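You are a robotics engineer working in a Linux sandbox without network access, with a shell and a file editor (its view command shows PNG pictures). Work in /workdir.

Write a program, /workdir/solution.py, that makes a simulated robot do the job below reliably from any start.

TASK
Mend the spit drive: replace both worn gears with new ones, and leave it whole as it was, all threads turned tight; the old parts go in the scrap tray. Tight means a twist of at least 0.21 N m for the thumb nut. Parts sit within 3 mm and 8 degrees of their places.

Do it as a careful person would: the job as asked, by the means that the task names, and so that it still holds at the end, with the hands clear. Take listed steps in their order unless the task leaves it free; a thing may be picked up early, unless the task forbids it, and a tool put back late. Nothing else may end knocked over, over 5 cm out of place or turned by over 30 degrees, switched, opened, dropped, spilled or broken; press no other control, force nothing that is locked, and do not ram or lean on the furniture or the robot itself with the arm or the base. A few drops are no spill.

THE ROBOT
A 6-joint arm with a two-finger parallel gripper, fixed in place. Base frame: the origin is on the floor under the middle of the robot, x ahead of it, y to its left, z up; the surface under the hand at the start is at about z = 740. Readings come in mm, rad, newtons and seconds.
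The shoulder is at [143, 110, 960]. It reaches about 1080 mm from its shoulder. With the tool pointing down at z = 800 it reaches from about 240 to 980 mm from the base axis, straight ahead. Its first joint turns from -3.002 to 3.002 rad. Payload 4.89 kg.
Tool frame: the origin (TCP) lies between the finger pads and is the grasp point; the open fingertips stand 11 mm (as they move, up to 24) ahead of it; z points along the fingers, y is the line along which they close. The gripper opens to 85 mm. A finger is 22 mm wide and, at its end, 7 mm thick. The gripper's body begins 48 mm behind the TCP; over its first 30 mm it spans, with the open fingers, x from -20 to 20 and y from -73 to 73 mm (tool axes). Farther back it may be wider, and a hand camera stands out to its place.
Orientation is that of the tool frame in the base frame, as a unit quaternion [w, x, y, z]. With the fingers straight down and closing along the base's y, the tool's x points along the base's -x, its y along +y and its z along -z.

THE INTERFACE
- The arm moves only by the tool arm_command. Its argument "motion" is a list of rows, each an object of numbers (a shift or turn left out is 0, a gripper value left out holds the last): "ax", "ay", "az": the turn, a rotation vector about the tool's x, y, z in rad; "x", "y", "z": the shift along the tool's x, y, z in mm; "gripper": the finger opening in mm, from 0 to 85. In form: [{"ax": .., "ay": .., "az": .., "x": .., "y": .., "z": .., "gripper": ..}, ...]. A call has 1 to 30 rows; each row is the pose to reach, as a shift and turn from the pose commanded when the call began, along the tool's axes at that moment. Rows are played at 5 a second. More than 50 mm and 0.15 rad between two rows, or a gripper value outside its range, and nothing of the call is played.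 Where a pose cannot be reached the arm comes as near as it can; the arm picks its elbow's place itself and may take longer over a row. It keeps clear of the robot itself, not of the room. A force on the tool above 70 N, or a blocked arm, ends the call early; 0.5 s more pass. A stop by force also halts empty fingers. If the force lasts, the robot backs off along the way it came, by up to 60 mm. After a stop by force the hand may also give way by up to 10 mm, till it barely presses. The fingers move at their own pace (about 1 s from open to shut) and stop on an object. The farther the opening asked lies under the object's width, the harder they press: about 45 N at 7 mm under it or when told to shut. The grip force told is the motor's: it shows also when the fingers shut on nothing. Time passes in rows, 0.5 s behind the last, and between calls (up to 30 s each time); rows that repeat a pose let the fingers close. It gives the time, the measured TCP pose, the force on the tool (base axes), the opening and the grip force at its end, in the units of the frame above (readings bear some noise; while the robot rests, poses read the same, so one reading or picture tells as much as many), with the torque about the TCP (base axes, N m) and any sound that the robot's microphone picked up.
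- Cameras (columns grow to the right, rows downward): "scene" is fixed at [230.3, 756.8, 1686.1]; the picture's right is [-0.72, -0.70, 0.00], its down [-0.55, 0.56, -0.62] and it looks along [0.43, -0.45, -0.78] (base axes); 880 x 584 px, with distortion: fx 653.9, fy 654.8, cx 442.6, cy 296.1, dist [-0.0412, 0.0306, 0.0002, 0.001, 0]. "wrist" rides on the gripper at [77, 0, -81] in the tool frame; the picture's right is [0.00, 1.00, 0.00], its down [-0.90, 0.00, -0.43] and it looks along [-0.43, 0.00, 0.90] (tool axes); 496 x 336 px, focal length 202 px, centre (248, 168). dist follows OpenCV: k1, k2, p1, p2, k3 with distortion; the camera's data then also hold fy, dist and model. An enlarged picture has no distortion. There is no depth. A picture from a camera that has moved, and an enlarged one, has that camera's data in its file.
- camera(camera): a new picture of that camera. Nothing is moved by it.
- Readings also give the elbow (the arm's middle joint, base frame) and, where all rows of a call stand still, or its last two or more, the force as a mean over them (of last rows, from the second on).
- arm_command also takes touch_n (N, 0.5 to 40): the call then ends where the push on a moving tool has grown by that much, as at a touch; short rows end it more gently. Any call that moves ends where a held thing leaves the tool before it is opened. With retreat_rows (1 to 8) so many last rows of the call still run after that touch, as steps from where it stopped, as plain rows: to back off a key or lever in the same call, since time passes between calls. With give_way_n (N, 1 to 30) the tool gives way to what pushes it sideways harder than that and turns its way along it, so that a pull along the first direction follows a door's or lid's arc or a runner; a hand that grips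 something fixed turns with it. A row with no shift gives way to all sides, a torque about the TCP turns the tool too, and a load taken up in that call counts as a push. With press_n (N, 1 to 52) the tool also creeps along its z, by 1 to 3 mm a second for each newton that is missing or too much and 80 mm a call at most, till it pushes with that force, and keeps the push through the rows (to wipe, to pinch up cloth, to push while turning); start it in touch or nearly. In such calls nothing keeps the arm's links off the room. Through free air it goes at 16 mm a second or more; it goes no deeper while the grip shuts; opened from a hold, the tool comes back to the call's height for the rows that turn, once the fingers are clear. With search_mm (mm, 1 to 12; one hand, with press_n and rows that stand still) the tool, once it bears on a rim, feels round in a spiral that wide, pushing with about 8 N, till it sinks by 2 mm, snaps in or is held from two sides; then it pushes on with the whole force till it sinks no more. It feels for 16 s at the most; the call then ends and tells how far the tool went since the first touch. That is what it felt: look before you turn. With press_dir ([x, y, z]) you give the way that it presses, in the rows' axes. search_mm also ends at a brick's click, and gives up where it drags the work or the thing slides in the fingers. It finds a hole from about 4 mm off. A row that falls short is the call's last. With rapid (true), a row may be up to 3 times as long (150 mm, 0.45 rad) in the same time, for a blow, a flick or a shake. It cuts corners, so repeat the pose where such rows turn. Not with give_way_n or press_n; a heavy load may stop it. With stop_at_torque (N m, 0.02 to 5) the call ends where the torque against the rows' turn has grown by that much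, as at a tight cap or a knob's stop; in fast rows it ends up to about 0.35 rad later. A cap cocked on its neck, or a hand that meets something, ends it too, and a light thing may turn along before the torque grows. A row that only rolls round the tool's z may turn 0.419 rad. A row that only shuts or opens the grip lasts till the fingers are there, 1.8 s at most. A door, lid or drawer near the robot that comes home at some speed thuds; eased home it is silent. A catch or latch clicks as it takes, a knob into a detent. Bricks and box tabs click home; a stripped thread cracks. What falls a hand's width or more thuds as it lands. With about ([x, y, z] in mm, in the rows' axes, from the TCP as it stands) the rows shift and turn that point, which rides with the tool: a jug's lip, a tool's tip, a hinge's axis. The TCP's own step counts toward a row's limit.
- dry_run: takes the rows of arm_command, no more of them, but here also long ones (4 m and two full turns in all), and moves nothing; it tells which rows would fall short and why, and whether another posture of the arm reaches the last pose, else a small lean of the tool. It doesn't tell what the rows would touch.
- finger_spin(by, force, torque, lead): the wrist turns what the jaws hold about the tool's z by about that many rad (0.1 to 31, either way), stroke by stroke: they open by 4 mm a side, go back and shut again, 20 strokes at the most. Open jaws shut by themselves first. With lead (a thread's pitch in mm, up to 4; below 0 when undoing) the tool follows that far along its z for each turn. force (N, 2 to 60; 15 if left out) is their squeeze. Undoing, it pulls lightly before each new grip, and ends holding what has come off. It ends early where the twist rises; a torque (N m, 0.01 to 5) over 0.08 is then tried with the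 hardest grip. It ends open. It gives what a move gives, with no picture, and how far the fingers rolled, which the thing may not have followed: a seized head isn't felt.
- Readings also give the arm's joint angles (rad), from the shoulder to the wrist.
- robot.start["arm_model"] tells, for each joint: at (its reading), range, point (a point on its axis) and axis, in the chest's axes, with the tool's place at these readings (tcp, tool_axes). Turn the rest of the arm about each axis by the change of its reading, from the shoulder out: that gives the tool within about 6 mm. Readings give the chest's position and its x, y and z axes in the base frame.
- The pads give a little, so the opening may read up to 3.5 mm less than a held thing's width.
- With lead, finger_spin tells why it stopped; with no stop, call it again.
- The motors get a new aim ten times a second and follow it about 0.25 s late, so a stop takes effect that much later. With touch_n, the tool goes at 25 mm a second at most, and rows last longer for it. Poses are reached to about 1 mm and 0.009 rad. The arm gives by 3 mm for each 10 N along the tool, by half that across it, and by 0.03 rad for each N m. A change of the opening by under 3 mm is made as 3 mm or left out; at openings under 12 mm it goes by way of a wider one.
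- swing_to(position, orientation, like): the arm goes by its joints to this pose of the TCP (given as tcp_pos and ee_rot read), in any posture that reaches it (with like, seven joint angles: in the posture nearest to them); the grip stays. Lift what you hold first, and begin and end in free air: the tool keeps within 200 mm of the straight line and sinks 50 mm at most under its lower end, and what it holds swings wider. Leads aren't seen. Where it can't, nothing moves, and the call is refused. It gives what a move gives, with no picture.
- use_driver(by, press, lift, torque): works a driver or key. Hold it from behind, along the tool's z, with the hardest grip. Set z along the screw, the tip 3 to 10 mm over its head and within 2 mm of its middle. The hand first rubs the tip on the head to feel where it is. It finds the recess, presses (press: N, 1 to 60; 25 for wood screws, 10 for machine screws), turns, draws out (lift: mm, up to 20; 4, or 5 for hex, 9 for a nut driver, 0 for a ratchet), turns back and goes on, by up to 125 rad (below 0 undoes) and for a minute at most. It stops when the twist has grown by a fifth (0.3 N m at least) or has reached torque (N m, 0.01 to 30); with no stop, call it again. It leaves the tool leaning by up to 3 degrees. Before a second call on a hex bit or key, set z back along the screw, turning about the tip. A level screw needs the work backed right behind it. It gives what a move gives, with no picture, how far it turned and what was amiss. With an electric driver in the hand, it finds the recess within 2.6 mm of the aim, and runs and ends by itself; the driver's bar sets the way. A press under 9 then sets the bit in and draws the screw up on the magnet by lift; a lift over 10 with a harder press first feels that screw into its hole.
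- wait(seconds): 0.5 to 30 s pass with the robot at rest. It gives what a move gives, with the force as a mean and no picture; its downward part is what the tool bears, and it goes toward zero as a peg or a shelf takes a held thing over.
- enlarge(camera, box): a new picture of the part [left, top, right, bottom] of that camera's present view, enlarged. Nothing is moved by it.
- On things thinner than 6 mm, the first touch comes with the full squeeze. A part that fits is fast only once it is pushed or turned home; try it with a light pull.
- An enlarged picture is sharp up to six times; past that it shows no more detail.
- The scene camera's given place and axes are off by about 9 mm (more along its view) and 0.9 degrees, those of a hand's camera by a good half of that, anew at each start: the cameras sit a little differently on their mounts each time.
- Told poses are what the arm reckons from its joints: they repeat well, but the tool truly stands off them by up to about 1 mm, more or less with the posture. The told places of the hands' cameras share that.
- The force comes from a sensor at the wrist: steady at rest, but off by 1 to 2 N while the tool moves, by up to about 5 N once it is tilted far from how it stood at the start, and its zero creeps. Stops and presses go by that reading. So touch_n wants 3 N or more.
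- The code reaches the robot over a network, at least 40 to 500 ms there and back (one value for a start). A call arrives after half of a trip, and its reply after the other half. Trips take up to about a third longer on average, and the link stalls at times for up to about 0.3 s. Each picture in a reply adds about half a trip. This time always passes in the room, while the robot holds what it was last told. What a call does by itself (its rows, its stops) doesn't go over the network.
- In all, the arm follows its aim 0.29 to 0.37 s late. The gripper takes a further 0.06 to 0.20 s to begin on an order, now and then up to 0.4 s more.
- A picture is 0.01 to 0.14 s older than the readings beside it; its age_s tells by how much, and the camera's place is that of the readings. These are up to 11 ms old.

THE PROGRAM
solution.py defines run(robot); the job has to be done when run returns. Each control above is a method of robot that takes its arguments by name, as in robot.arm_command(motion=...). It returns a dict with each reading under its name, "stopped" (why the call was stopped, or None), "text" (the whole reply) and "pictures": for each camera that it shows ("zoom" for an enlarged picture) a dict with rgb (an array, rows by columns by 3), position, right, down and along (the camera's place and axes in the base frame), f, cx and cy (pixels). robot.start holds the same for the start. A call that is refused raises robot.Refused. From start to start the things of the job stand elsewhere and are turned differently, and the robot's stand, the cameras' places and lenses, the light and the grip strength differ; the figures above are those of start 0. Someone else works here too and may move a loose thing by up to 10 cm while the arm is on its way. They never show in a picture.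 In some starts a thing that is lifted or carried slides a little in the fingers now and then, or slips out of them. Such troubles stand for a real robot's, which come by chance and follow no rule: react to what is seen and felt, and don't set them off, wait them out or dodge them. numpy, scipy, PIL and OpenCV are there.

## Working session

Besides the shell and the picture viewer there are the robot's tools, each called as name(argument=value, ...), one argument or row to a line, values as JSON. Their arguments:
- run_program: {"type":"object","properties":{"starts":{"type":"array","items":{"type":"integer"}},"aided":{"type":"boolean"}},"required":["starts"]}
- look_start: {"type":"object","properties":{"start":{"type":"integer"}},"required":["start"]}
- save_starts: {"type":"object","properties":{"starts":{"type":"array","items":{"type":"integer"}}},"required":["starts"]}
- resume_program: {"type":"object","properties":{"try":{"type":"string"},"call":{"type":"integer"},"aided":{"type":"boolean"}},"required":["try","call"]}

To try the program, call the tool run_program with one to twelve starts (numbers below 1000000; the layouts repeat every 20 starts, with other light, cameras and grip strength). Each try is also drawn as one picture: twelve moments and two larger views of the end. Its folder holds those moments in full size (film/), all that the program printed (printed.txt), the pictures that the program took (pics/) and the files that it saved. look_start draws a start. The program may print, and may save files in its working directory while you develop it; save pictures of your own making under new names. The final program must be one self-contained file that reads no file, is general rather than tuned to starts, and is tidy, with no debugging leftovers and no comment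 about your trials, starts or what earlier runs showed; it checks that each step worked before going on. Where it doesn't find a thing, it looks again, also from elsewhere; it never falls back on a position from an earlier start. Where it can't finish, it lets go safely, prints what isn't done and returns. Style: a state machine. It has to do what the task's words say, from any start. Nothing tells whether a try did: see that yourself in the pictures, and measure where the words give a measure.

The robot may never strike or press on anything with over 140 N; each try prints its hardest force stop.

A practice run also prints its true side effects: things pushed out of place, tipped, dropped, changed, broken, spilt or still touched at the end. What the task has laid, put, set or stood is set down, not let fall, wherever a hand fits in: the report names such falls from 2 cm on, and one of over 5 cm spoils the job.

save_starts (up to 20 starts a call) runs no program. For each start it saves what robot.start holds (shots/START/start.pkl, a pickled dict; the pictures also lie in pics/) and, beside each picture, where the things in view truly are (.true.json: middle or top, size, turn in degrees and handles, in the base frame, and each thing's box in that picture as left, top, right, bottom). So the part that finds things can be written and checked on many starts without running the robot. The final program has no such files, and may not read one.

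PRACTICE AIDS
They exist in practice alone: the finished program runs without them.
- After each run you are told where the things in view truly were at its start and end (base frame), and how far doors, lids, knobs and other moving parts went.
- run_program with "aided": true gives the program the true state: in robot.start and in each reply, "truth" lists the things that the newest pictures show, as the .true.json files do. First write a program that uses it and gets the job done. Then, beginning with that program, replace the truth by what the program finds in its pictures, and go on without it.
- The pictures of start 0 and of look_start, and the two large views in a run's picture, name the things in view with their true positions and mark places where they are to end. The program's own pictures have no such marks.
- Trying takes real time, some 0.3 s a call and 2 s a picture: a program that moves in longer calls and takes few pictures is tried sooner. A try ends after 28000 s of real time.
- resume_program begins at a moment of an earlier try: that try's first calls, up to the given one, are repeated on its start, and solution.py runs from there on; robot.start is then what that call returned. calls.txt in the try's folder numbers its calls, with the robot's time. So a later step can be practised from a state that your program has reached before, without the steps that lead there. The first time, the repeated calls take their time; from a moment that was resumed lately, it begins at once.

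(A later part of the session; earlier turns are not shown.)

```bash
cd /workdir && ls && cat build.py hook.py
```

```text
__pycache__
build.py
cal.pkl
dev.py
dims.py
dims2.py
dims3.py
hook.py
lay.png
lay.py
m.png
m2.png
main.py
mont.py
ortho.py
pics
rect.py
runs
shots
solution.py
src
start0
t1.py
import sys,glob
src=''.join(open(f).read() for f in sorted(glob.glob('/workdir/src/[a-e]_*.py')))
open('/workdir/main.py','w').write(src)
if len(sys.argv)>1:
    extra=''.join(open(f).read() for f in sys.argv[1:] if f!='final')
    open('/workdir/solution.py','w').write(src+extra)


# ======================= development logging =======================
def _install():
    import time, traceback, builtins, pickle
    np.set_printoptions(precision=1, suppress=True, linewidth=200)
    G = globals()
    f = open("log.txt", "w")
    S = {"clock": 0, "truth": [], "job": None, "n": 0, "depth": 0}
    def log(*a): builtins.print("%6.1f #%d" % (S["clock"], S["n"]), *a, file=f, flush=True)
    G["log"] = log; G["_S"] = S
    def say(*a): log("PRINT", *a); builtins.print("%.0f" % S["clock"], *a)
    G["print"] = say
    def fmt(P):
        if P is None: return "None"
        j = S["job"]; L = j.drive.inverse() @ P if j and j.drive else P
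        return "%s y%.1f t%.1f" % (L.p, L.yaw, L.tilt)
    G["fmt"] = fmt
    class Spy:
        def __init__(s, r): s.r = r; s.start = r.start; s.Refused = r.Refused
        def __getattr__(s, name):
            def call(**k):
                r = getattr(s.r, name)(**k); S["n"] += 1
                S["clock"] = r.get("clock", S["clock"])
                if r.get("truth"): S["truth"] = r["truth"]
                if "tcp_pos" in r:
                    extra = [l[:110] for l in r["text"].split("\n") if not l.startswith(("clock", "tcp_pos", "ee_rot", "wrist_force", "moment", "grip_", "joint", "elbow", "chest", "mean", "stops so"))]
                    j = S["job"]; P = Pose(r["tcp_pos"], Rotation.from_quat(np.roll(r["ee_rot"], -1)).as_matrix())
                    if name != "camera":
                        log("   .", name[:6], len(k.get("motion", [])), {a: b for a, b in k.items() if a != "motion"} or "", fmt(P @ DOWN), "F", r["wrist_force"], "Mz", r["moment"][2], "w", r["grip_width"], extra or "")
                return r
            return call
    def wrapm(cls, name, show=None):
        old = getattr(cls, name)
        def new(self, *a, **k):
            d = [x.name if isinstance(x, Part) else fmt(x) if isinstance(x, Pose) else x for x in a if not isinstance(x, (list, View, Model))]
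            t = time.process_time()
            if not show: log(name.upper(), *d)
            r = old(self, *a, **k)
            if show: log(name.upper(), *d, "->", show(self, a, r), "cpu %.1f" % (time.process_time() - t))
            return r
        setattr(cls, name, new)
    names = {"new gear": "idler gear", "cover": "drive cover", "crank": "hand crank"}
    def true(part, P):
        c = [t for t in S["truth"] if t["name"] == names.get(part.name, part.name) and "centre" in t]
        if not c: return ""
        t = min(c, key=lambda t: np.linalg.norm(np.array(t["centre"][:2]) - P.p[:2]))
        return "| true " + fmt(at(*t["centre"][:2], t["foot_top_z"][0], t["yaw"])) + " tilt %s" % t["tilt"]
    for n in [s.name.lower() for s in State if s is not State.DONE] + "hunt park insert unscrew screw_on press_home recover turn_spit grasp".split():
        if hasattr(Job, n): wrapm(Job, n)
    wrapm(Job, "inspect", lambda j, a, r: "%s %s %s" % (r, fmt(a[0].pose), true(a[0], a[0].pose)))
    wrapm(Job, "sight_held", lambda j, a, r: "%s rel %s %s" % (fmt(j.arm.tool @ a[0].grip), a[0].grip.p, true(a[0], j.arm.tool @ a[0].grip)))
    wrapm(Job, "meshing_phase", lambda j, a, r: r - j.drive.yaw)
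    wrapm(Job, "free_spot", lambda j, a, r: fmt(r))
    wrapm(Job, "sight_leaflet", lambda j, a, r: fmt(r))
    wrapm(Job, "sight_tray", lambda j, a, r: fmt(j.tray.pose))
    wrapm(Job, "on_table", lambda j, a, r: [fmt(p) for p in r])
    wrapm(Job, "align_scene", lambda j, a, r: "drive %s %.2f table %.2f mount %s slack %s" % (j.drive.p, j.drive.yaw, j.table, j.eyes.mounts["wrist"].p, j.eyes.slack))
    olds = G["sightings"]
    def sight(view, model, around, span, *a, **k):
        r = olds(view, model, around, span, *a, **k)
        if span < 25: log("      fits", [(round(float(s.fit), 2), round(float(s.shown), 2)) for s in r])
        return r
    G["sightings"] = sight
    return Spy, S, log


def run(robot):
    import traceback, pickle
    Spy, S, log = _install()
    job = S["job"] = Job(Spy(robot))
    try:
        job.run()
        if "extra" in globals(): extra(job)
    except Exception:
        print(traceback.format_exc()[-900:])
```

```bash
cd /workdir && cat src/a_geo.py src/b_parts.py src/c_view.py
```

```text
"""Mend the spit drive: open it, swap both worn idler gears for new ones, close it again.

Lengths are in mm and angles in degrees unless a name says otherwise. Parts are found by
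fitting edge models to the pictures; the job itself is the state machine in class Job.
"""
import itertools
from dataclasses import dataclass, field
from enum import Enum

import cv2
import numpy as np
from scipy.optimize import least_squares
from scipy.spatial.transform import Rotation


class Setback(Exception):
    """A step did not work; its state is begun afresh."""


# ---------------------------------------------------------------------------- geometry

class Pose:
    """A rigid placement: origin p and rotation matrix R."""

    def __init__(self, p=(0, 0, 0), R=np.eye(3)):
        self.p, self.R = np.array(p, float), np.array(R, float)

    def __call__(self, points):
        return np.asarray(points, float) @ self.R.T + self.p

    def __matmul__(self, other):
        return Pose(self(other.p), self.R @ other.R)

    def inverse(self):
        return Pose(-self.R.T @ self.p, self.R.T)

    def shifted(self, x=0, y=0, z=0):
        return Pose(self.p + (x, y, z), self.R)

    def at_height(self, z):
        return Pose((*self.p[:2], z), self.R)

    def nudged(self, step):
        """Shifted by step[:3] and turned about its origin by the rotation vector step[3:]."""
        return Pose(self.p + step[:3], Rotation.from_rotvec(step[3:]).as_matrix() @ self.R)

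    def level(self):
        return at(*self.p, yaw=self.yaw)

    @property
    def yaw(self):
        return heading(self.R[:, 0])

    @property
    def tilt(self):
        return np.degrees(np.arccos(np.clip(self.R[2, 2], -1, 1)))


def at(x=0, y=0, z=0, yaw=0, pitch=0, roll=0):
    return Pose((x, y, z), Rotation.from_euler("ZYX", (yaw, pitch, roll), degrees=True).as_matrix())


def heading(vector):
    return np.degrees(np.arctan2(vector[1], vector[0]))


def wrap(angle, period=360):
    return (angle + period / 2) % period - period / 2


def apart(a, b):
    """Level distance between two poses."""
    return np.linalg.norm(a.p[:2] - b.p[:2])


def unit(vectors):
    return vectors / np.maximum(np.linalg.norm(vectors, axis=-1, keepdims=True), 1e-9)


def ring(radius, corners=24, x=0, y=0, phase=0):
    angles = np.radians(phase + np.arange(corners) * 360 / corners)
    return np.column_stack([x + radius * np.cos(angles), y + radius * np.sin(angles)])


def rectangle(length, width, x=0, y=0):
    return np.array([(1, 1), (-1, 1), (-1, -1), (1, -1)]) * (length / 2, width / 2) + (x, y)


def lifted(polygon, z):
    return np.column_stack([polygon, np.full(len(polygon), float(z))])


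class Solid:
    """A convex body, kept as the half-spaces normals . x <= offsets."""

    def __init__(self, normals, offsets):
        self.normals, self.offsets = normals, offsets

    def placed(self, pose):
        normals = self.normals @ pose.R.T
        return Solid(normals, self.offsets + normals @ pose.p)

    def distance(self, points):
        return (points @ self.normals.T - self.offsets).max(axis=-1)

    def hides(self, points, eye, skin=0.25):
        """For each point, whether the body lies between it and the eye."""
        depth = self.offsets - skin - points @ self.normals.T
        rate = (eye - points) @ self.normals.T
        share = depth / np.where(np.abs(rate) < 1e-9, 1e-9, rate)
        enter = np.where(rate < 0, share, 0).max(axis=1)
        leave = np.where(rate >= 0, share, 1).min(axis=1)
        return np.maximum(enter, 0) < np.minimum(leave, 1)


def prism(polygon, bottom, top):
    """The upright body over a convex, anticlockwise polygon."""
    sides = unit(np.roll(polygon, -1, axis=0) - polygon)[:, ::-1] * (1, -1)
    normals = np.vstack([lifted(sides, 0), (0, 0, 1), (0, 0, -1)])
    return Solid(normals, np.r_[(sides * polygon).sum(axis=1), top, -bottom])


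def clearance(points, solids):
    return min((solid.distance(points).min() for solid in solids), default=np.inf)


def outline(polygon, z, pieces=1, closed=True):
    """Samples (point, direction) along a level polygon, so many to a side."""
    corners = lifted(polygon, z)
    starts, ends = (corners, np.roll(corners, -1, axis=0)) if closed else (corners[:-1], corners[1:])
    shares = (np.arange(pieces) + 0.5) / pieces
    return np.vstack([np.hstack([starts + s * (ends - starts), unit(ends - starts)]) for s in shares])


def circle(radius, z, count=24, x=0, y=0):
    return outline(ring(radius / np.cos(np.pi / count), count, x, y), z)


def moved(samples, pose):
    return np.hstack([pose(samples[:, :3]), samples[:, 3:] @ pose.R.T])


# ---------------------------------------------------------------------------- the parts

TABLE = 740                 # height of the table top, until it has been felt

# Places in the drive's frame: origin on the table under its middle, x toward the crank.
SPITS = (63, -21, -105)
PINS = (21, -63)
STUDS = (154, -154)
CRANK_SHAFT = 105
RIB = 21
GEAR_SEAT, COVER_SEAT, NUT_SEAT, THREAD_START, CRANK_SEAT = 8, 34, 37, 44, 48
PITCH = 1.15                # of the studs' thread
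TRAY_FLOOR = 4
CRANK_REST = 16             # set down, the crank tips onto the end of its arm by this much


@dataclass
class Model:
    """What a thing looks like and how it is held, in a frame at the middle of its foot."""
    edges: np.ndarray           # samples (point, direction) of its edges
    probes: list                # (colour, points) that show on it
    solids: list                # its bulk
    period: float = 360         # the turn after which it looks the same
    grip: tuple = (0, 0, 0)     # where the fingertips end when they hold it
    width: float = 0            # what the fingers read when they hold it
    round: bool = False         # whether it can be gripped from any side
    middle: np.ndarray = field(init=False)
    radius: float = field(init=False)
    surface: np.ndarray = field(init=False)     # points all over it
    surround: np.ndarray = field(init=False)    # points just outside it

    def __post_init__(self):
        points = self.edges[:, :3]
        self.middle = (points.min(axis=0) + points.max(axis=0)) / 2
        self.radius = np.linalg.norm((points - self.middle)[:, :2], axis=1).max()
        points = points[::max(1, len(points) // 60)]
        self.surface = np.vstack([points, points * (1, 1, 0)])
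        ways = lifted(ring(1, 16), 0)
        extremes = self.edges[(self.edges[:, :3] @ ways.T).argmax(axis=0), :3]
        self.surround = extremes + ways * (8 + self.radius / 10)


def toothed(teeth, root, z):
    """Edge samples round a gear's teeth at one height."""
    flank = np.array([(root, 1.9), (root + 3.75, 1.86), (root + 6.35, 0.7)])
    next_root = at(yaw=360 / teeth)((root, -1.9, 0))[:2]
    tooth = outline(np.vstack([flank * (1, -1), flank[::-1], next_root]), z, closed=False)
    return np.vstack([moved(tooth, at(yaw=k * 360 / teeth)) for k in range(teeth)])


def idler_model(colour):
    tooth = prism(np.array([(10, -1.9), (18, -1.9), (20.6, -0.7), (20.6, 0.7), (18, 1.9), (10, 1.9)]), -1, 10)
    return Model(np.vstack([toothed(12, 14.25, 10), toothed(12, 14.25, 0), circle(8, 24), circle(4.2, 24, 16)]),
                 [(colour, lifted(np.vstack([ring(12, 12), ring(17, 12)]), 10))],
                 [prism(ring(8, 12), 9, 24), prism(ring(14.25, 12), -1, 10)]
                 + [tooth.placed(at(yaw=30 * k)) for k in range(12)],
                 period=30, grip=(0, 0, 12.6), width=15.4, round=True)


def spit_model():
    return Model(np.vstack([toothed(16, 20.25, 10), circle(7.5, 45)]), [("brass", lifted(ring(16, 12), 10))],
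                 [prism(ring(9, 12), 9, 43.5)], period=22.5, grip=(0, 0, 34), width=17.5, round=True)


def nut_model():
    rim = ring(15.05, 12)
    return Model(np.vstack([outline(rim, 16, 3), outline(rim, 5, 2), circle(4.3, 16, 16)]),
                 [("black", lifted(ring(10, 12), 16))], [prism(rim, 4, 16)],
                 period=30, grip=(0, 0, 3), width=28.8, round=True)


def crank_model():
    arm = [outline(np.array([(x, -15), (x, -37)]), 16.5, 6, closed=False) for x in (6.6, -6.6)]
    return Model(np.vstack([circle(11, 18), circle(11.9, 17), circle(6, 53, y=-48), circle(8.9, 50, y=-48)] + arm),
                 [("grey", np.vstack([lifted(ring(6, 8), 18), [(0, y, 16.5) for y in (-16, -20, -24)]]))],
                 [prism(ring(11.9, 12), 0, 17), prism(ring(8.9, 12, y=-48), 16, 50),
                  prism(rectangle(13, 50, y=-32), 12, 16)],
                 grip=(0, 0, 2.6), width=24)


def plate_edges(z):
    sides = outline(rectangle(340, 80.2), z, 40)
    ends = np.abs(sides[:, 4]) > 0.5
    return np.vstack([sides[~ends], sides[ends][::3], outline(rectangle(8.3, 41.4, RIB), z + 22.3, 4)])


def plate_probes(z):
    spots = [(x, y) for x in range(-150, 151, 25) for y in (-30, 30) if y > 0 or 0 < x < 80]
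    return "red", lifted(np.array(spots), z)


def cover_model():
    holes = [circle(10, 3, 16, x) for x in SPITS + (CRANK_SHAFT,)] + [circle(5, 3, 12, x) for x in STUDS]
    return Model(np.vstack([plate_edges(3)] + holes), [plate_probes(3)],
                 [prism(rectangle(10, 43, RIB), 3, 25), prism(rectangle(340, 80), 0, 3)],
                 grip=(RIB, 0, 5), width=10)


def drive_model():
    """The closed drive."""
    tops = [circle(7.5, 53, 16, x) for x in SPITS] + [outline(rectangle(6.5, 6.5, x), 53, 3) for x in SPITS]
    nuts = [outline(ring(15.05, 12, x), 53, 2) for x in STUDS]
    return Model(np.vstack([plate_edges(37)] + tops + nuts),
                 [plate_probes(37), ("brass", lifted(np.vstack([ring(5.8, 4, x) for x in SPITS]), 53)),
                  ("black", lifted(np.vstack([ring(9, 4, x) for x in STUDS]), 53))],
                 [prism(ring(15, 12, x), 37, 52.5) for x in STUDS] + [prism(rectangle(26, 70, 111, -22), 48, 101)])


def shaft_model():
    """The bare top of the crank gear, in the frame that the crank has on it."""
    return Model(np.vstack([circle(4, 10), circle(7.5, 0)]), [], [prism(ring(5, 12), 0, 9)], period=1)


def tray_model():
    rims = np.vstack([outline(rectangle(130.5, 100.5), 28, 20), outline(rectangle(126, 96), 29, 10)])
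    straight = (np.abs(rims[:, 0]) < 56) | (np.abs(rims[:, 1]) < 41)
    floor = np.array([(x, y) for x in range(-48, 49, 16) for y in (-30, 30)] + [(0, 0)])
    return Model(rims[straight], [("grey", lifted(floor, 15))], [], period=180)


def leaflet_model():
    """The instruction card, which leans back toward y."""
    face = at(z=132.3, roll=63)
    paper = np.array([(x, y) for x in range(-200, 201, 50) for y in (-138, -46, 46, 138)])
    return Model(moved(outline(rectangle(421, 297), 0, 24), face), [("grey", face(lifted(paper, 0)))], [])


NEW_GEAR, WORN_GEAR, SPIT_GEAR = idler_model("white"), idler_model("brown"), spit_model()
NUT, CRANK, COVER, DRIVE = nut_model(), crank_model(), cover_model(), drive_model()
SHAFT, TRAY, LEAFLET = shaft_model(), tray_model(), leaflet_model()

# The room that the larger things take up.
DRIVE_BULK = [prism(rectangle(340, 80), 0, 37), prism(rectangle(320, 22), 0, 60), prism(rectangle(390, 24), 0, 7)]
GEAR_BULK = [prism(ring(21.5, 12), 0, 10), prism(ring(8.5, 8), 0, 24)]
TRAY_BULK = [prism(rectangle(131, 101), 0, 30)]
LEAFLET_BULK = [prism(np.array([(-68, 0), (128, 0), (73, 268), (66, 268)]), -211, 211).placed(at(yaw=90, roll=90))]


@dataclass(eq=False)
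class Part:
    """A loose thing and what is known of it."""
    name: str
    model: Model
    pose: Pose
    seat: Pose = None       # its place in the drive
    grip: Pose = None       # its pose in the tool frame, while it is held
    off: bool = False       # whether it has been taken off the drive
    done: bool = False      # whether it is where it has to end


# ---------------------------------------------------------------------------- vision

FLAT = (30, 30, 0, 0, 0, 30)       # how far a fit may move x, y, z and turn about them
UPRIGHT = (30, 30, 30, 0, 0, 30)
FREE = (10, 10, 10, 10, 10, 20)


@dataclass
class Sighting:
    pose: Pose
    fit: float      # share of the edges in view that the picture bears out
    shown: float    # share of the model's edges that are in view

    def good(self, fit=0.6, shown=0.3):
        return self.fit >= fit and self.shown >= shown


def sample(image, pixels):
    """The image at pixels (..., 2), zero outside."""
    flat = pixels.reshape(-1, 2).astype(np.float32)
    grid = np.zeros((-(-len(flat) // 1024) * 1024, 2), np.float32)
    grid[:len(flat)] = flat
    values = cv2.remap(image, grid.reshape(-1, 1024, 2), None, cv2.INTER_LINEAR)
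    return values.reshape(len(grid), -1)[:len(flat)].reshape(pixels.shape[:-1] + image.shape[2:])


def told_pose(picture):
    axes = np.column_stack([picture["right"], picture["down"], picture["along"]])
    return Pose(picture["position"], Rotation.from_matrix(axes).as_matrix())


class View:
    """A picture with its camera. mount corrects the camera's told pose, in its own axes."""

    def __init__(self, picture, mount=Pose(), wood=None, blinds=()):
        self.told = told_pose(picture)
        self.camera = self.told @ mount
        self.focal = np.array([picture["f"], picture.get("fy", picture["f"])])
        self.centre = np.array([picture["cx"], picture["cy"]]) - 0.5
        self.dist = np.asarray(picture.get("dist", np.zeros(5)), float)
        self.size = np.array(picture["rgb"].shape[1::-1])
        self.blinds = list(blinds)      # bodies that are known to block the view
        self.tool = None                # where the hand was, if the camera rides on it
        image = cv2.GaussianBlur(picture["rgb"].astype(np.float32), (0, 0), 0.7)
        self.slope_x = cv2.Sobel(image, cv2.CV_32F, 1, 0, scale=1 / 8)
        self.slope_y = cv2.Sobel(image, cv2.CV_32F, 0, 1, scale=1 / 8)
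        red, green, blue = np.log(image + 4).transpose(2, 0, 1)
        self.tones = np.dstack([red - blue, red + blue - 2 * green, np.log(image.mean(axis=2) + 4)])
        self.wood = self.usual_wood() if wood is None else wood
        self.colours = self.sort_colours()

    def usual_wood(self):
        """Warmth and hue of the table top, the largest brown thing in the picture."""
        warmth, hue, light = self.tones.reshape(-1, 3).T
        brown = (warmth > 0.33) & (warmth < 1.1) & (np.abs(hue) < 0.25) & (light > 4.2)
        return np.array([np.median(warmth[brown]), np.median(hue[brown])]) if brown.any() else np.array([0.55, 0])

    def sort_colours(self):
        warmth, hue, light = self.tones.transpose(2, 0, 1)
        warmth, hue = warmth - self.wood[0], hue - self.wood[1]
        wood = (np.abs(warmth) < 0.22) & (np.abs(hue) < 0.16) & (light > 3.9)
        light = light - (np.median(light[wood]) if wood.mean() > 0.05 else 4.8)
        grey = (warmth < -0.22) & (np.abs(hue) < 0.3)
        masks = {"wood": wood, "grey": grey, "white": grey & (light > -0.2), "red": hue > 0.28,
                 "black": (light < -0.3) & (warmth < -0.1) & (hue < 0.4),
                 "brass": (hue < -0.22) & (warmth > 0),
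                 "brown": (warmth > -0.25) & (warmth < 0.45) & (np.abs(hue - 0.05) < 0.25) & (light < 0.1)}
        return {name: mask.astype(np.float32) for name, mask in masks.items()}

    def project(self, points, camera=None):
        local = (camera or self.camera).inverse()(points)
        flat = local[..., :2] / np.maximum(local[..., 2:], 1)
        if self.dist.any():
            k1, k2, p1, p2, k3 = self.dist[:5]
            x, y = np.moveaxis(np.clip(flat, -1.5, 1.5), -1, 0)
            r2 = x * x + y * y
            bend = 1 + r2 * (k1 + r2 * (k2 + r2 * k3))
            flat = np.stack([x * bend + 2 * p1 * x * y + p2 * (r2 + 2 * x * x),
                             y * bend + 2 * p2 * x * y + p1 * (r2 + 2 * y * y)], axis=-1)
        return flat * self.focal + self.centre

    def grain(self, point):
        """Pixels to the millimetre at a point."""
        return self.focal[0] / max(self.camera.inverse()(point)[2], 1)

    def shows(self, points, margin=3):
        pixels = self.project(points)
        shown = ((pixels > margin) & (pixels < self.size - 1 - margin)).all(axis=1)
        for solid in self.blinds:
            shown &= ~solid.hides(points, self.camera.p)
        return shown

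    def has(self, colour, points):
        return sample(self.colours[colour], self.project(points))

    def match(self, model, pose, reach):
        """Pairs the model's visible edge samples with picture edges at most reach pixels off.

        Gives the samples' points, the edges' normals, the pixels found and the number in view.
        """
        visible = self.shows(pose(model.edges[:, :3]))
        eye = pose.inverse()(self.camera.p)
        for solid in model.solids:
            visible &= ~solid.hides(model.edges[:, :3], eye)
        edges = model.edges[visible]
        if not len(edges):
            return np.zeros((0, 3)), np.zeros((0, 2)), np.zeros((0, 2)), 0
        pixels = self.project(pose(edges[:, :3]))
        along = unit(self.project(pose(edges[:, :3] + 0.1 * edges[:, 3:])) - pixels)
        normals = along[:, ::-1] * (1, -1)
        steps = np.arange(-np.ceil(reach) - 1, np.ceil(reach) + 2)
        probes = pixels[:, None] + steps[:, None] * normals[:, None]
        slopes = np.stack([sample(self.slope_x, probes), sample(self.slope_y, probes)], axis=-1)
        across = np.linalg.norm(np.einsum("nscd,nd->nsc", slopes, normals), axis=-1)
        lengthwise = np.linalg.norm(np.einsum("nscd,nd->nsc", slopes, along), axis=-1)
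        before, middle, after = across[:, :-2], across[:, 1:-1], across[:, 2:]
        peak = (middle >= before) & (middle > after) & (middle > 4) & (middle > 1.5 * lengthwise[:, 1:-1])
        worth = peak * middle / (middle + 15) * np.exp(-(steps[1:-1] / reach) ** 2)
        best = (np.arange(len(edges)), worth.argmax(axis=1))
        bend = np.minimum((before - 2 * middle + after)[best], -1e-6)
        offsets = steps[1:-1][best[1]] + 0.5 * (before - after)[best] / bend
        hit = worth[best] > 0
        return edges[hit, :3], normals[hit], (pixels + offsets[:, None] * normals)[hit], len(edges)

    def edge_directions(self, blur):
        """Per pixel, the doubled direction of the edges nearby; shorter where they are faint or mixed."""
        xx, yy, xy = (cv2.GaussianBlur((a * b).sum(axis=2), (0, 0), blur) for a, b in
                      ((self.slope_x,) * 2, (self.slope_y,) * 2, (self.slope_x, self.slope_y)))
        return np.dstack([yy - xx, -2 * xy]) / (xx + yy + 40)[..., None]

    def colour_agreement(self, model, pose, shifts):
        """How well the model's colours show on it, and its main colour does not show round it."""
        if not model.probes:
            return np.ones(len(shifts))
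        on = np.mean([self.has(colour, shifts[:, None] + pose(points)).mean(axis=1) for colour, points in model.probes], axis=0)
        return on - 0.6 * self.has(model.probes[0][0], shifts[:, None] + pose(model.surround)).mean(axis=1)

    def search(self, model, around, span, step, swing=180, keep=3):
        """The likeliest poses on a level grid about a pose, turned by up to swing either way."""
        ticks = np.arange(-np.ceil(span / step), np.ceil(span / step) + 1) * step
        shifts = lifted(np.stack(np.meshgrid(ticks, ticks), axis=-1).reshape(-1, 2), 0)
        shifts = shifts[np.linalg.norm(shifts, axis=1) <= span + step]
        if model.probes:
            colour, points = model.probes[0]
            core = around(lifted(ring(9, 6), points[:, 2].mean()))
            shifts = shifts[self.has(colour, shifts[:, None] + core).mean(axis=1) > 0.15]
        if not len(shifts):
            return []
        directions = self.edge_directions(max(0.8, 0.45 * step * self.grain(around.p)))
        edges = model.edges[np.random.default_rng(0).permutation(len(model.edges))[:140]]
        swing, notch = min(swing, model.period / 2), np.degrees(1.2 * step / model.radius)
        found = []
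        for turn in np.linspace(-swing, swing, 1 + 2 * int(np.ceil(swing / notch))):
            pose = Pose(around.p, at(yaw=turn).R @ around.R)
            agreement = self.colour_agreement(model, pose, shifts)
            likely = np.argsort(-agreement)[:800]
            likely = likely[agreement[likely] > 0.25]
            if not len(likely):
                continue
            points = shifts[likely, None] + pose(edges[:, :3])
            pixels = self.project(points)
            u, v = np.moveaxis(unit(self.project(points + 0.1 * edges[:, 3:] @ pose.R.T) - pixels), -1, 0)
            seen = sample(directions, pixels)
            scores = (seen[..., 0] * (u * u - v * v) + seen[..., 1] * 2 * u * v).mean(axis=1) + agreement[likely]
            found += [(scores[i], pose, shifts[likely[i]]) for i in np.argsort(-scores)[:40 * keep]]
        best = []
        for _, pose, shift in sorted(found, key=lambda entry: -entry[0]):
            if all(np.linalg.norm(pose.p + shift - other.p) > max(2.5 * step, min(0.2 * span, model.radius)) for other in best):
                best.append(pose.shifted(*shift))
            if len(best) == keep:
                break
        return best

    def colour_shares(self, model, pose):
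        """For each of the model's colours, the share of its places in view that show it."""
        shares = [self.has(colour, pose(points))[self.shows(pose(points))] for colour, points in model.probes]
        return [share.mean() for share in shares if len(share)] or [1]


def refine(views, model, start, freedom=FLAT, reach=2.0):
    """Fits the model's pose to the edges in the views, from a start up to reach mm off."""
    give = np.r_[freedom[:3], np.radians(freedom[3:])]
    free = np.flatnonzero(give)
    total = np.zeros(6)
    for scale in (1, 1, 0.6, 0.6, 0.35, 0.2, 0.2):
        pose = start.nudged(total)
        rows, errors = [np.diag(1 / give[free])], [-total[free] / give[free]]
        for view in views:
            pixel_reach = max(2.0, scale * reach * view.grain(pose.p))
            points, normals, found, _ = view.match(model, pose, pixel_reach)
            error = ((found - view.project(pose(points))) * normals).sum(axis=1)
            weight = 0.7 / np.sqrt(1 + (error / (0.35 * pixel_reach)) ** 2) ** 2
            slopes = [((view.project(start.nudged(total + 1e-3 * np.eye(6)[k])(points))
                        - view.project(pose(points))) * normals).sum(axis=1) / 1e-3 for k in free]
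            rows.append(np.column_stack(slopes) * weight[:, None])
            errors.append(error * weight)
        total[free] += np.linalg.lstsq(np.vstack(rows), np.concatenate(errors), rcond=None)[0]
    pose = start.nudged(total)
    borne_out = in_view = 0
    for view in views:
        slack = max(0.9, 0.3 * view.grain(pose.p))
        points, normals, found, count = view.match(model, pose, 2 * slack)
        borne_out += (np.abs(((found - view.project(pose(points))) * normals).sum(axis=1)) < slack).sum()
        in_view += count
    return Sighting(pose, borne_out / max(in_view, 1), in_view / len(model.edges) / len(views))


def sightings(view, model, around, span, step, swing=180, freedom=FLAT, keep=3):
    """Fitted poses of the model within span of a pose, with its colours in place; the best first."""
    fitted, fine = [], min(step, 1 + model.radius / 60)
    for pose in view.search(model, around, span, step, swing, keep):
        if step > 1.5 * fine:
            pose, = view.search(model, pose, 1.5 * step, fine, np.degrees(2 * step / model.radius), 1) or [pose]
        fitted.append(refine([view], model, pose, freedom, 1.5 * fine))
    return sorted((seen for seen in fitted if view.colour_shares(model, seen.pose)[0] > 0.55), key=lambda seen: -seen.fit)


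def sight_drive(view, around, span):
    """The closed drive in a picture from afar, told from its reverse by the shafts' places; or None."""
    for seen in sightings(view, DRIVE, around, span, 6, freedom=UPRIGHT):
        ways = [seen, refine([view], DRIVE, seen.pose @ at(yaw=180), UPRIGHT)]
        best = max(ways, key=lambda way: way.fit + np.mean(view.colour_shares(DRIVE, way.pose)))
        if best.good(0.55, 0.4):
            return best.pose
    return None


def calibrate(views, drive):
    """The wrist camera's mount and the drive's pose that best explain the views; the height is given."""
    mount, poses = Pose(), []
    for view in views:
        seen = sightings(view, DRIVE, drive, 30, 2.0, 5, (10, 10, 10, 1, 1, 3), keep=2)
        if not seen or not seen[0].good(0.55, 0.15):
            raise Setback("the drive does not show in a close picture")
        poses.append(seen[0].pose)
    values = np.zeros(9)
    for _ in range(3):
        matches = [view.match(DRIVE, pose, 2.5) for view, pose in zip(views, poses)]

        def errors(values):
            mount, pose = Pose().nudged(values[:6]), drive.nudged(np.r_[values[6:8], 0, 0, 0, values[8]])
            return np.concatenate([((found - view.project(pose(points), view.told @ mount)) * normals).sum(axis=1)
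                                   for view, (points, normals, found, _) in zip(views, matches)])

        values = least_squares(errors, values, loss="soft_l1", f_scale=0.4, x_scale=[1] * 3 + [0.005] * 3 + [1, 1, 0.005]).x
        mount = Pose().nudged(values[:6])
        poses = [drive.nudged(np.r_[values[6:8], 0, 0, 0, values[8]])] * len(views)
        for view in views:
            view.camera = view.told @ mount
    if np.median(np.abs(errors(values))) > 0.7:
        raise Setback("the pictures of the drive do not agree")
    return mount, poses[0]
```

```bash
cd /workdir && cat src/d_arm.py
```

```text
# ---------------------------------------------------------------------------- the arm

DOWN = Pose(R=np.diag([-1.0, 1.0, -1.0]))
CAMERA_SEAT = at(77, 0, -81, pitch=-25.5) @ at(yaw=90)      # the wrist camera in the tool frame
WRIST_PICTURE = np.array([496, 336])


def hand_at(point, yaw, lean=0):
    """The tool pointing down, its camera trailing on the heading yaw, its fingers tipped ahead by lean."""
    return at(*point, yaw=yaw, pitch=-lean) @ DOWN


def hand_yaw(tool):
    return (tool @ DOWN).yaw


def fingertip(opening):
    """How far the fingertips stand ahead of the TCP."""
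    return np.interp(opening, (16, 30, 45, 85), (24.6, 23.8, 21.9, 11.1))


def finger_boxes(opening):
    """Boxes (low corner, high corner) round the fingers and their links, in the tool frame."""
    tip, half = fingertip(opening), opening / 2
    boxes = [((-11.5, half - 0.3, tip - 38), (11.5, half + 8, tip)),
             ((-11.5, half + 5, tip - 45), (11.5, half + 15, tip - 13)),
             ((-19, half + 2, -38), (19, half / 2 + 42, tip - 36)),
             ((-20, half / 2 + 8, -80), (20, 73, -38))]
    return boxes + [((low[0], -high[1], low[2]), (high[0], -low[1], high[2])) for low, high in boxes]


def finger_solids(tool, opening):
    return [prism(rectangle(*np.subtract(high, low)[:2], *np.add(high, low)[:2] / 2), low[2], high[2]).placed(tool)
            for low, high in finger_boxes(opening)]


def hand_points(opening):
    """Points all over the fingers, the camera and the wrist, in the tool frame."""
    points = [lifted(ring(44, 10), z) for z in range(-260, -79, 45)]
    for low, high in finger_boxes(opening) + [((45, -25, -125), (105, 25, -58))]:
        ticks = [np.linspace(a, b, 2 + int((b - a) / 16)) for a, b in zip(low, high)]
        points.append(np.array(list(itertools.product(*ticks))))
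    return np.vstack(points)


class Arm:
    """The robot's moves and readings. It keeps track of the commanded pose, which rows start from."""

    def __init__(self, robot):
        self.robot = robot
        self.facing = 0         # the heading about which the hand turns to either side
        self.read(robot.start)
        self.aim = self.tool
        points = np.array(robot.start["arm_model"]["point"]) + robot.start["chest position"]
        sideways = np.array(robot.start["arm_model"]["axis"][1])
        upper, fore = (np.linalg.norm(np.cross(link, sideways)) for link in np.diff(points[2:5], axis=0))
        tcp = np.array(robot.start["arm_model"]["tcp"]) + robot.start["chest position"]
        self.shoulder, self.span = points[0], upper + fore
        self.offset = (points[5] - points[0]) @ sideways
        self.wrist = np.linalg.norm(np.cross(points[6] - points[5], robot.start["arm_model"]["axis"][6]))
        self.hand = np.linalg.norm(np.cross(tcp - points[5], robot.start["arm_model"]["axis"][5]))

    def read(self, reply):
        self.tool = Pose(reply["tcp_pos"], Rotation.from_quat(np.roll(reply["ee_rot"], -1)).as_matrix())
        self.width, self.text, self.stopped = reply["grip_width"], reply["text"], reply["stopped"]
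        self.swing = np.degrees(reply["joint angles"][0])

    def spare_reach(self, tool):
        """By how much the arm could stretch farther than this pose needs."""
        knuckle = tool((0, 0, -self.hand)) - self.shoulder
        out = np.sqrt(max(knuckle[:2] @ knuckle[:2] - self.offset ** 2, 1))
        plane = at(yaw=heading(knuckle) - np.degrees(np.arctan2(self.offset, out))).R
        link = unit(np.cross(tool.R[:, 2], plane[:, 1]))
        return self.span - np.linalg.norm(plane @ (out, 0, knuckle[2]) - self.wrist * link)

    def turn_range(self):
        """The headings that the hand may take: within its last joint's range, the camera off the far side."""
        swing = self.facing + wrap(self.swing - self.facing)
        return max(self.facing - 112.5, swing - 165), min(self.facing + 112.5, swing + 165)

    def between(self, start, end, step):
        """Poses from start to end, the hand turning by way of the side that it faces."""
        angles = np.array([Rotation.from_matrix((pose @ DOWN).R).as_euler("ZYX", degrees=True) for pose in (start, end)])
        angles[:, 0] = self.facing + wrap(angles[:, 0] - self.facing)
        turn = angles[1] - angles[0]
        count = int(np.ceil(max(np.linalg.norm(end.p - start.p) / step, np.linalg.norm(turn) / 7.5, 1)))
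        return [at(*start.p + k / count * (end.p - start.p), *angles[0] + k / count * turn) @ DOWN
                for k in range(1, count + 1)]

    def play(self, rows, end, **options):
        """Sends rows that end at a pose; tells whether they ran through."""
        start = self.aim
        self.read(self.robot.arm_command(motion=rows, **options))
        self.aim = self.tool if self.stopped or "out of reach" in self.text else end
        if "out of reach" in self.text:
            raise Setback("a pose was out of reach")
        if not self.stopped:
            return True
        if "by as much as was asked" in self.stopped:
            way = unit(end.p - start.p)
            self.aim = Pose(start.p + way * ((self.tool.p - start.p) @ way), start.R)
        elif "torque" not in self.stopped:
            raise Setback("the held part slipped out" if "left the tool" in self.stopped else "the arm was blocked")
        return False

    def follow(self, poses, opening=None, **options):
        for first in range(0, len(poses), 22):
            batch, rows = poses[first:first + 22], []
            for pose in batch:
                shift = self.aim.inverse() @ pose
                values = np.r_[shift.p, Rotation.from_matrix(shift.R).as_rotvec()]
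                rows.append(dict(zip(("x", "y", "z", "ax", "ay", "az"), values.tolist())))
                if opening is not None:
                    rows[-1]["gripper"] = float(opening)
            if not self.play(rows, batch[-1], **options):
                return False
        return True

    def move(self, *targets, step=40, opening=None):
        """Goes through free air by way of the targets, and trims the tracked pose by the reading."""
        poses = []
        for start, end in zip((self.aim,) + targets, targets):
            poses += self.between(start, end, step) + [end]
        self.follow(poses, opening)
        error = np.r_[self.tool.p - self.aim.p, Rotation.from_matrix(self.tool.R @ self.aim.R.T).as_rotvec()]
        self.aim = self.aim.nudged(error * (0.8 if np.linalg.norm(error[:3]) > 1.5 else 0.3))

    def feel(self, target, force, slow=0, creep=1.5):
        """Goes straight to the target, creeping over the last stretch; tells whether it met something."""
        way = target.p - self.aim.p
        near = target.shifted(*-unit(way) * min(slow, np.linalg.norm(way)))
        poses = self.between(self.aim, near, 5) + (self.between(near, target, creep) if slow else [])
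        return not self.follow(poses, touch_n=force)

    def grip(self, opening):
        self.play([{"gripper": float(opening)}], self.aim)

    def roll_rows(self, angle, sink, step=23):
        count = int(np.ceil(max(abs(angle) / step, 1)))
        return [{"az": float(np.radians(angle) * k / count), "z": float(sink * k / count)} for k in range(1, count + 1)]

    def roll(self, angle, sink=0, step=23, **options):
        """Turns the tool clockwise about its axis while it sinks; tells whether it ran through."""
        return self.play(self.roll_rows(angle, sink, step), self.aim @ at(z=sink, yaw=angle), **options)

    def regrip(self, yaw, height, opening):
        """Opens the upright hand, rolls it to a heading and height, and shuts it again."""
        angle = wrap(hand_yaw(self.aim) - self.facing) - wrap(yaw - self.facing)
        sink = self.aim.p[2] - height
        rows = self.roll_rows(angle, sink)
        rows = [{"gripper": float(opening)}] + rows + [rows[-1], dict(rows[-1], gripper=0.0)]
        self.play(rows, self.aim @ at(z=sink, yaw=angle))

    def tighten(self, torque):
        """Turns what is between the fingers clockwise; tells whether the twist rose to the torque."""
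        self.read(self.robot.finger_spin(by=1.2, force=25, torque=torque, lead=PITCH))
        self.aim = self.tool
        return "rose to the torque" in self.text


class Eyes:
    """The two cameras, with what has been learnt of their mounts and colours."""

    def __init__(self, robot, arm):
        self.robot, self.arm = robot, arm
        self.mounts = {"wrist": Pose(), "scene": Pose()}
        self.woods = {"wrist": None, "scene": None}
        self.slack = None       # how far the arm's readings lie off the told place of its camera

    def scene(self):
        picture = self.robot.camera(camera="scene")["pictures"]["scene"]
        return View(picture, self.mounts["scene"], self.woods["scene"], finger_solids(self.arm.tool, self.arm.width))

    def wrist(self, point=None, radius=None):
        """A picture from the hand: the whole view, or enlarged to a radius about a point."""
        box = None if point is None else self.box(point, radius)
        if box is None:
            picture = self.robot.camera(camera="wrist")["pictures"]["wrist"]
        else:
            picture = self.robot.enlarge(camera="wrist", box=box)["pictures"]["zoom"]
        tool = told_pose(picture) @ CAMERA_SEAT.inverse()
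        slack = self.arm.tool.p - tool.p
        self.slack = slack if self.slack is None else self.slack + 0.2 * (slack - self.slack)
        tool = tool.shifted(*self.slack)
        view = View(dict(picture, position=picture["position"] + self.slack), self.mounts["wrist"],
                    self.woods["wrist"], finger_solids(tool, self.arm.width))
        view.tool = tool
        return view

    def box(self, point, radius):
        lens = self.robot.start["pictures"]["wrist"]
        local = (self.arm.tool @ CAMERA_SEAT @ self.mounts["wrist"]).inverse()(point)
        half = WRIST_PICTURE / 2 * max(lens["f"] * radius / max(local[2], 1) / (WRIST_PICTURE[1] / 2), 1 / 6)
        if half[1] > 0.45 * WRIST_PICTURE[1]:
            return None
        middle = np.clip(local[:2] / local[2] * lens["f"] + (lens["cx"], lens["cy"]), half, WRIST_PICTURE - half)
        return [int(round(edge)) for edge in np.r_[middle - half, middle + half]]
```

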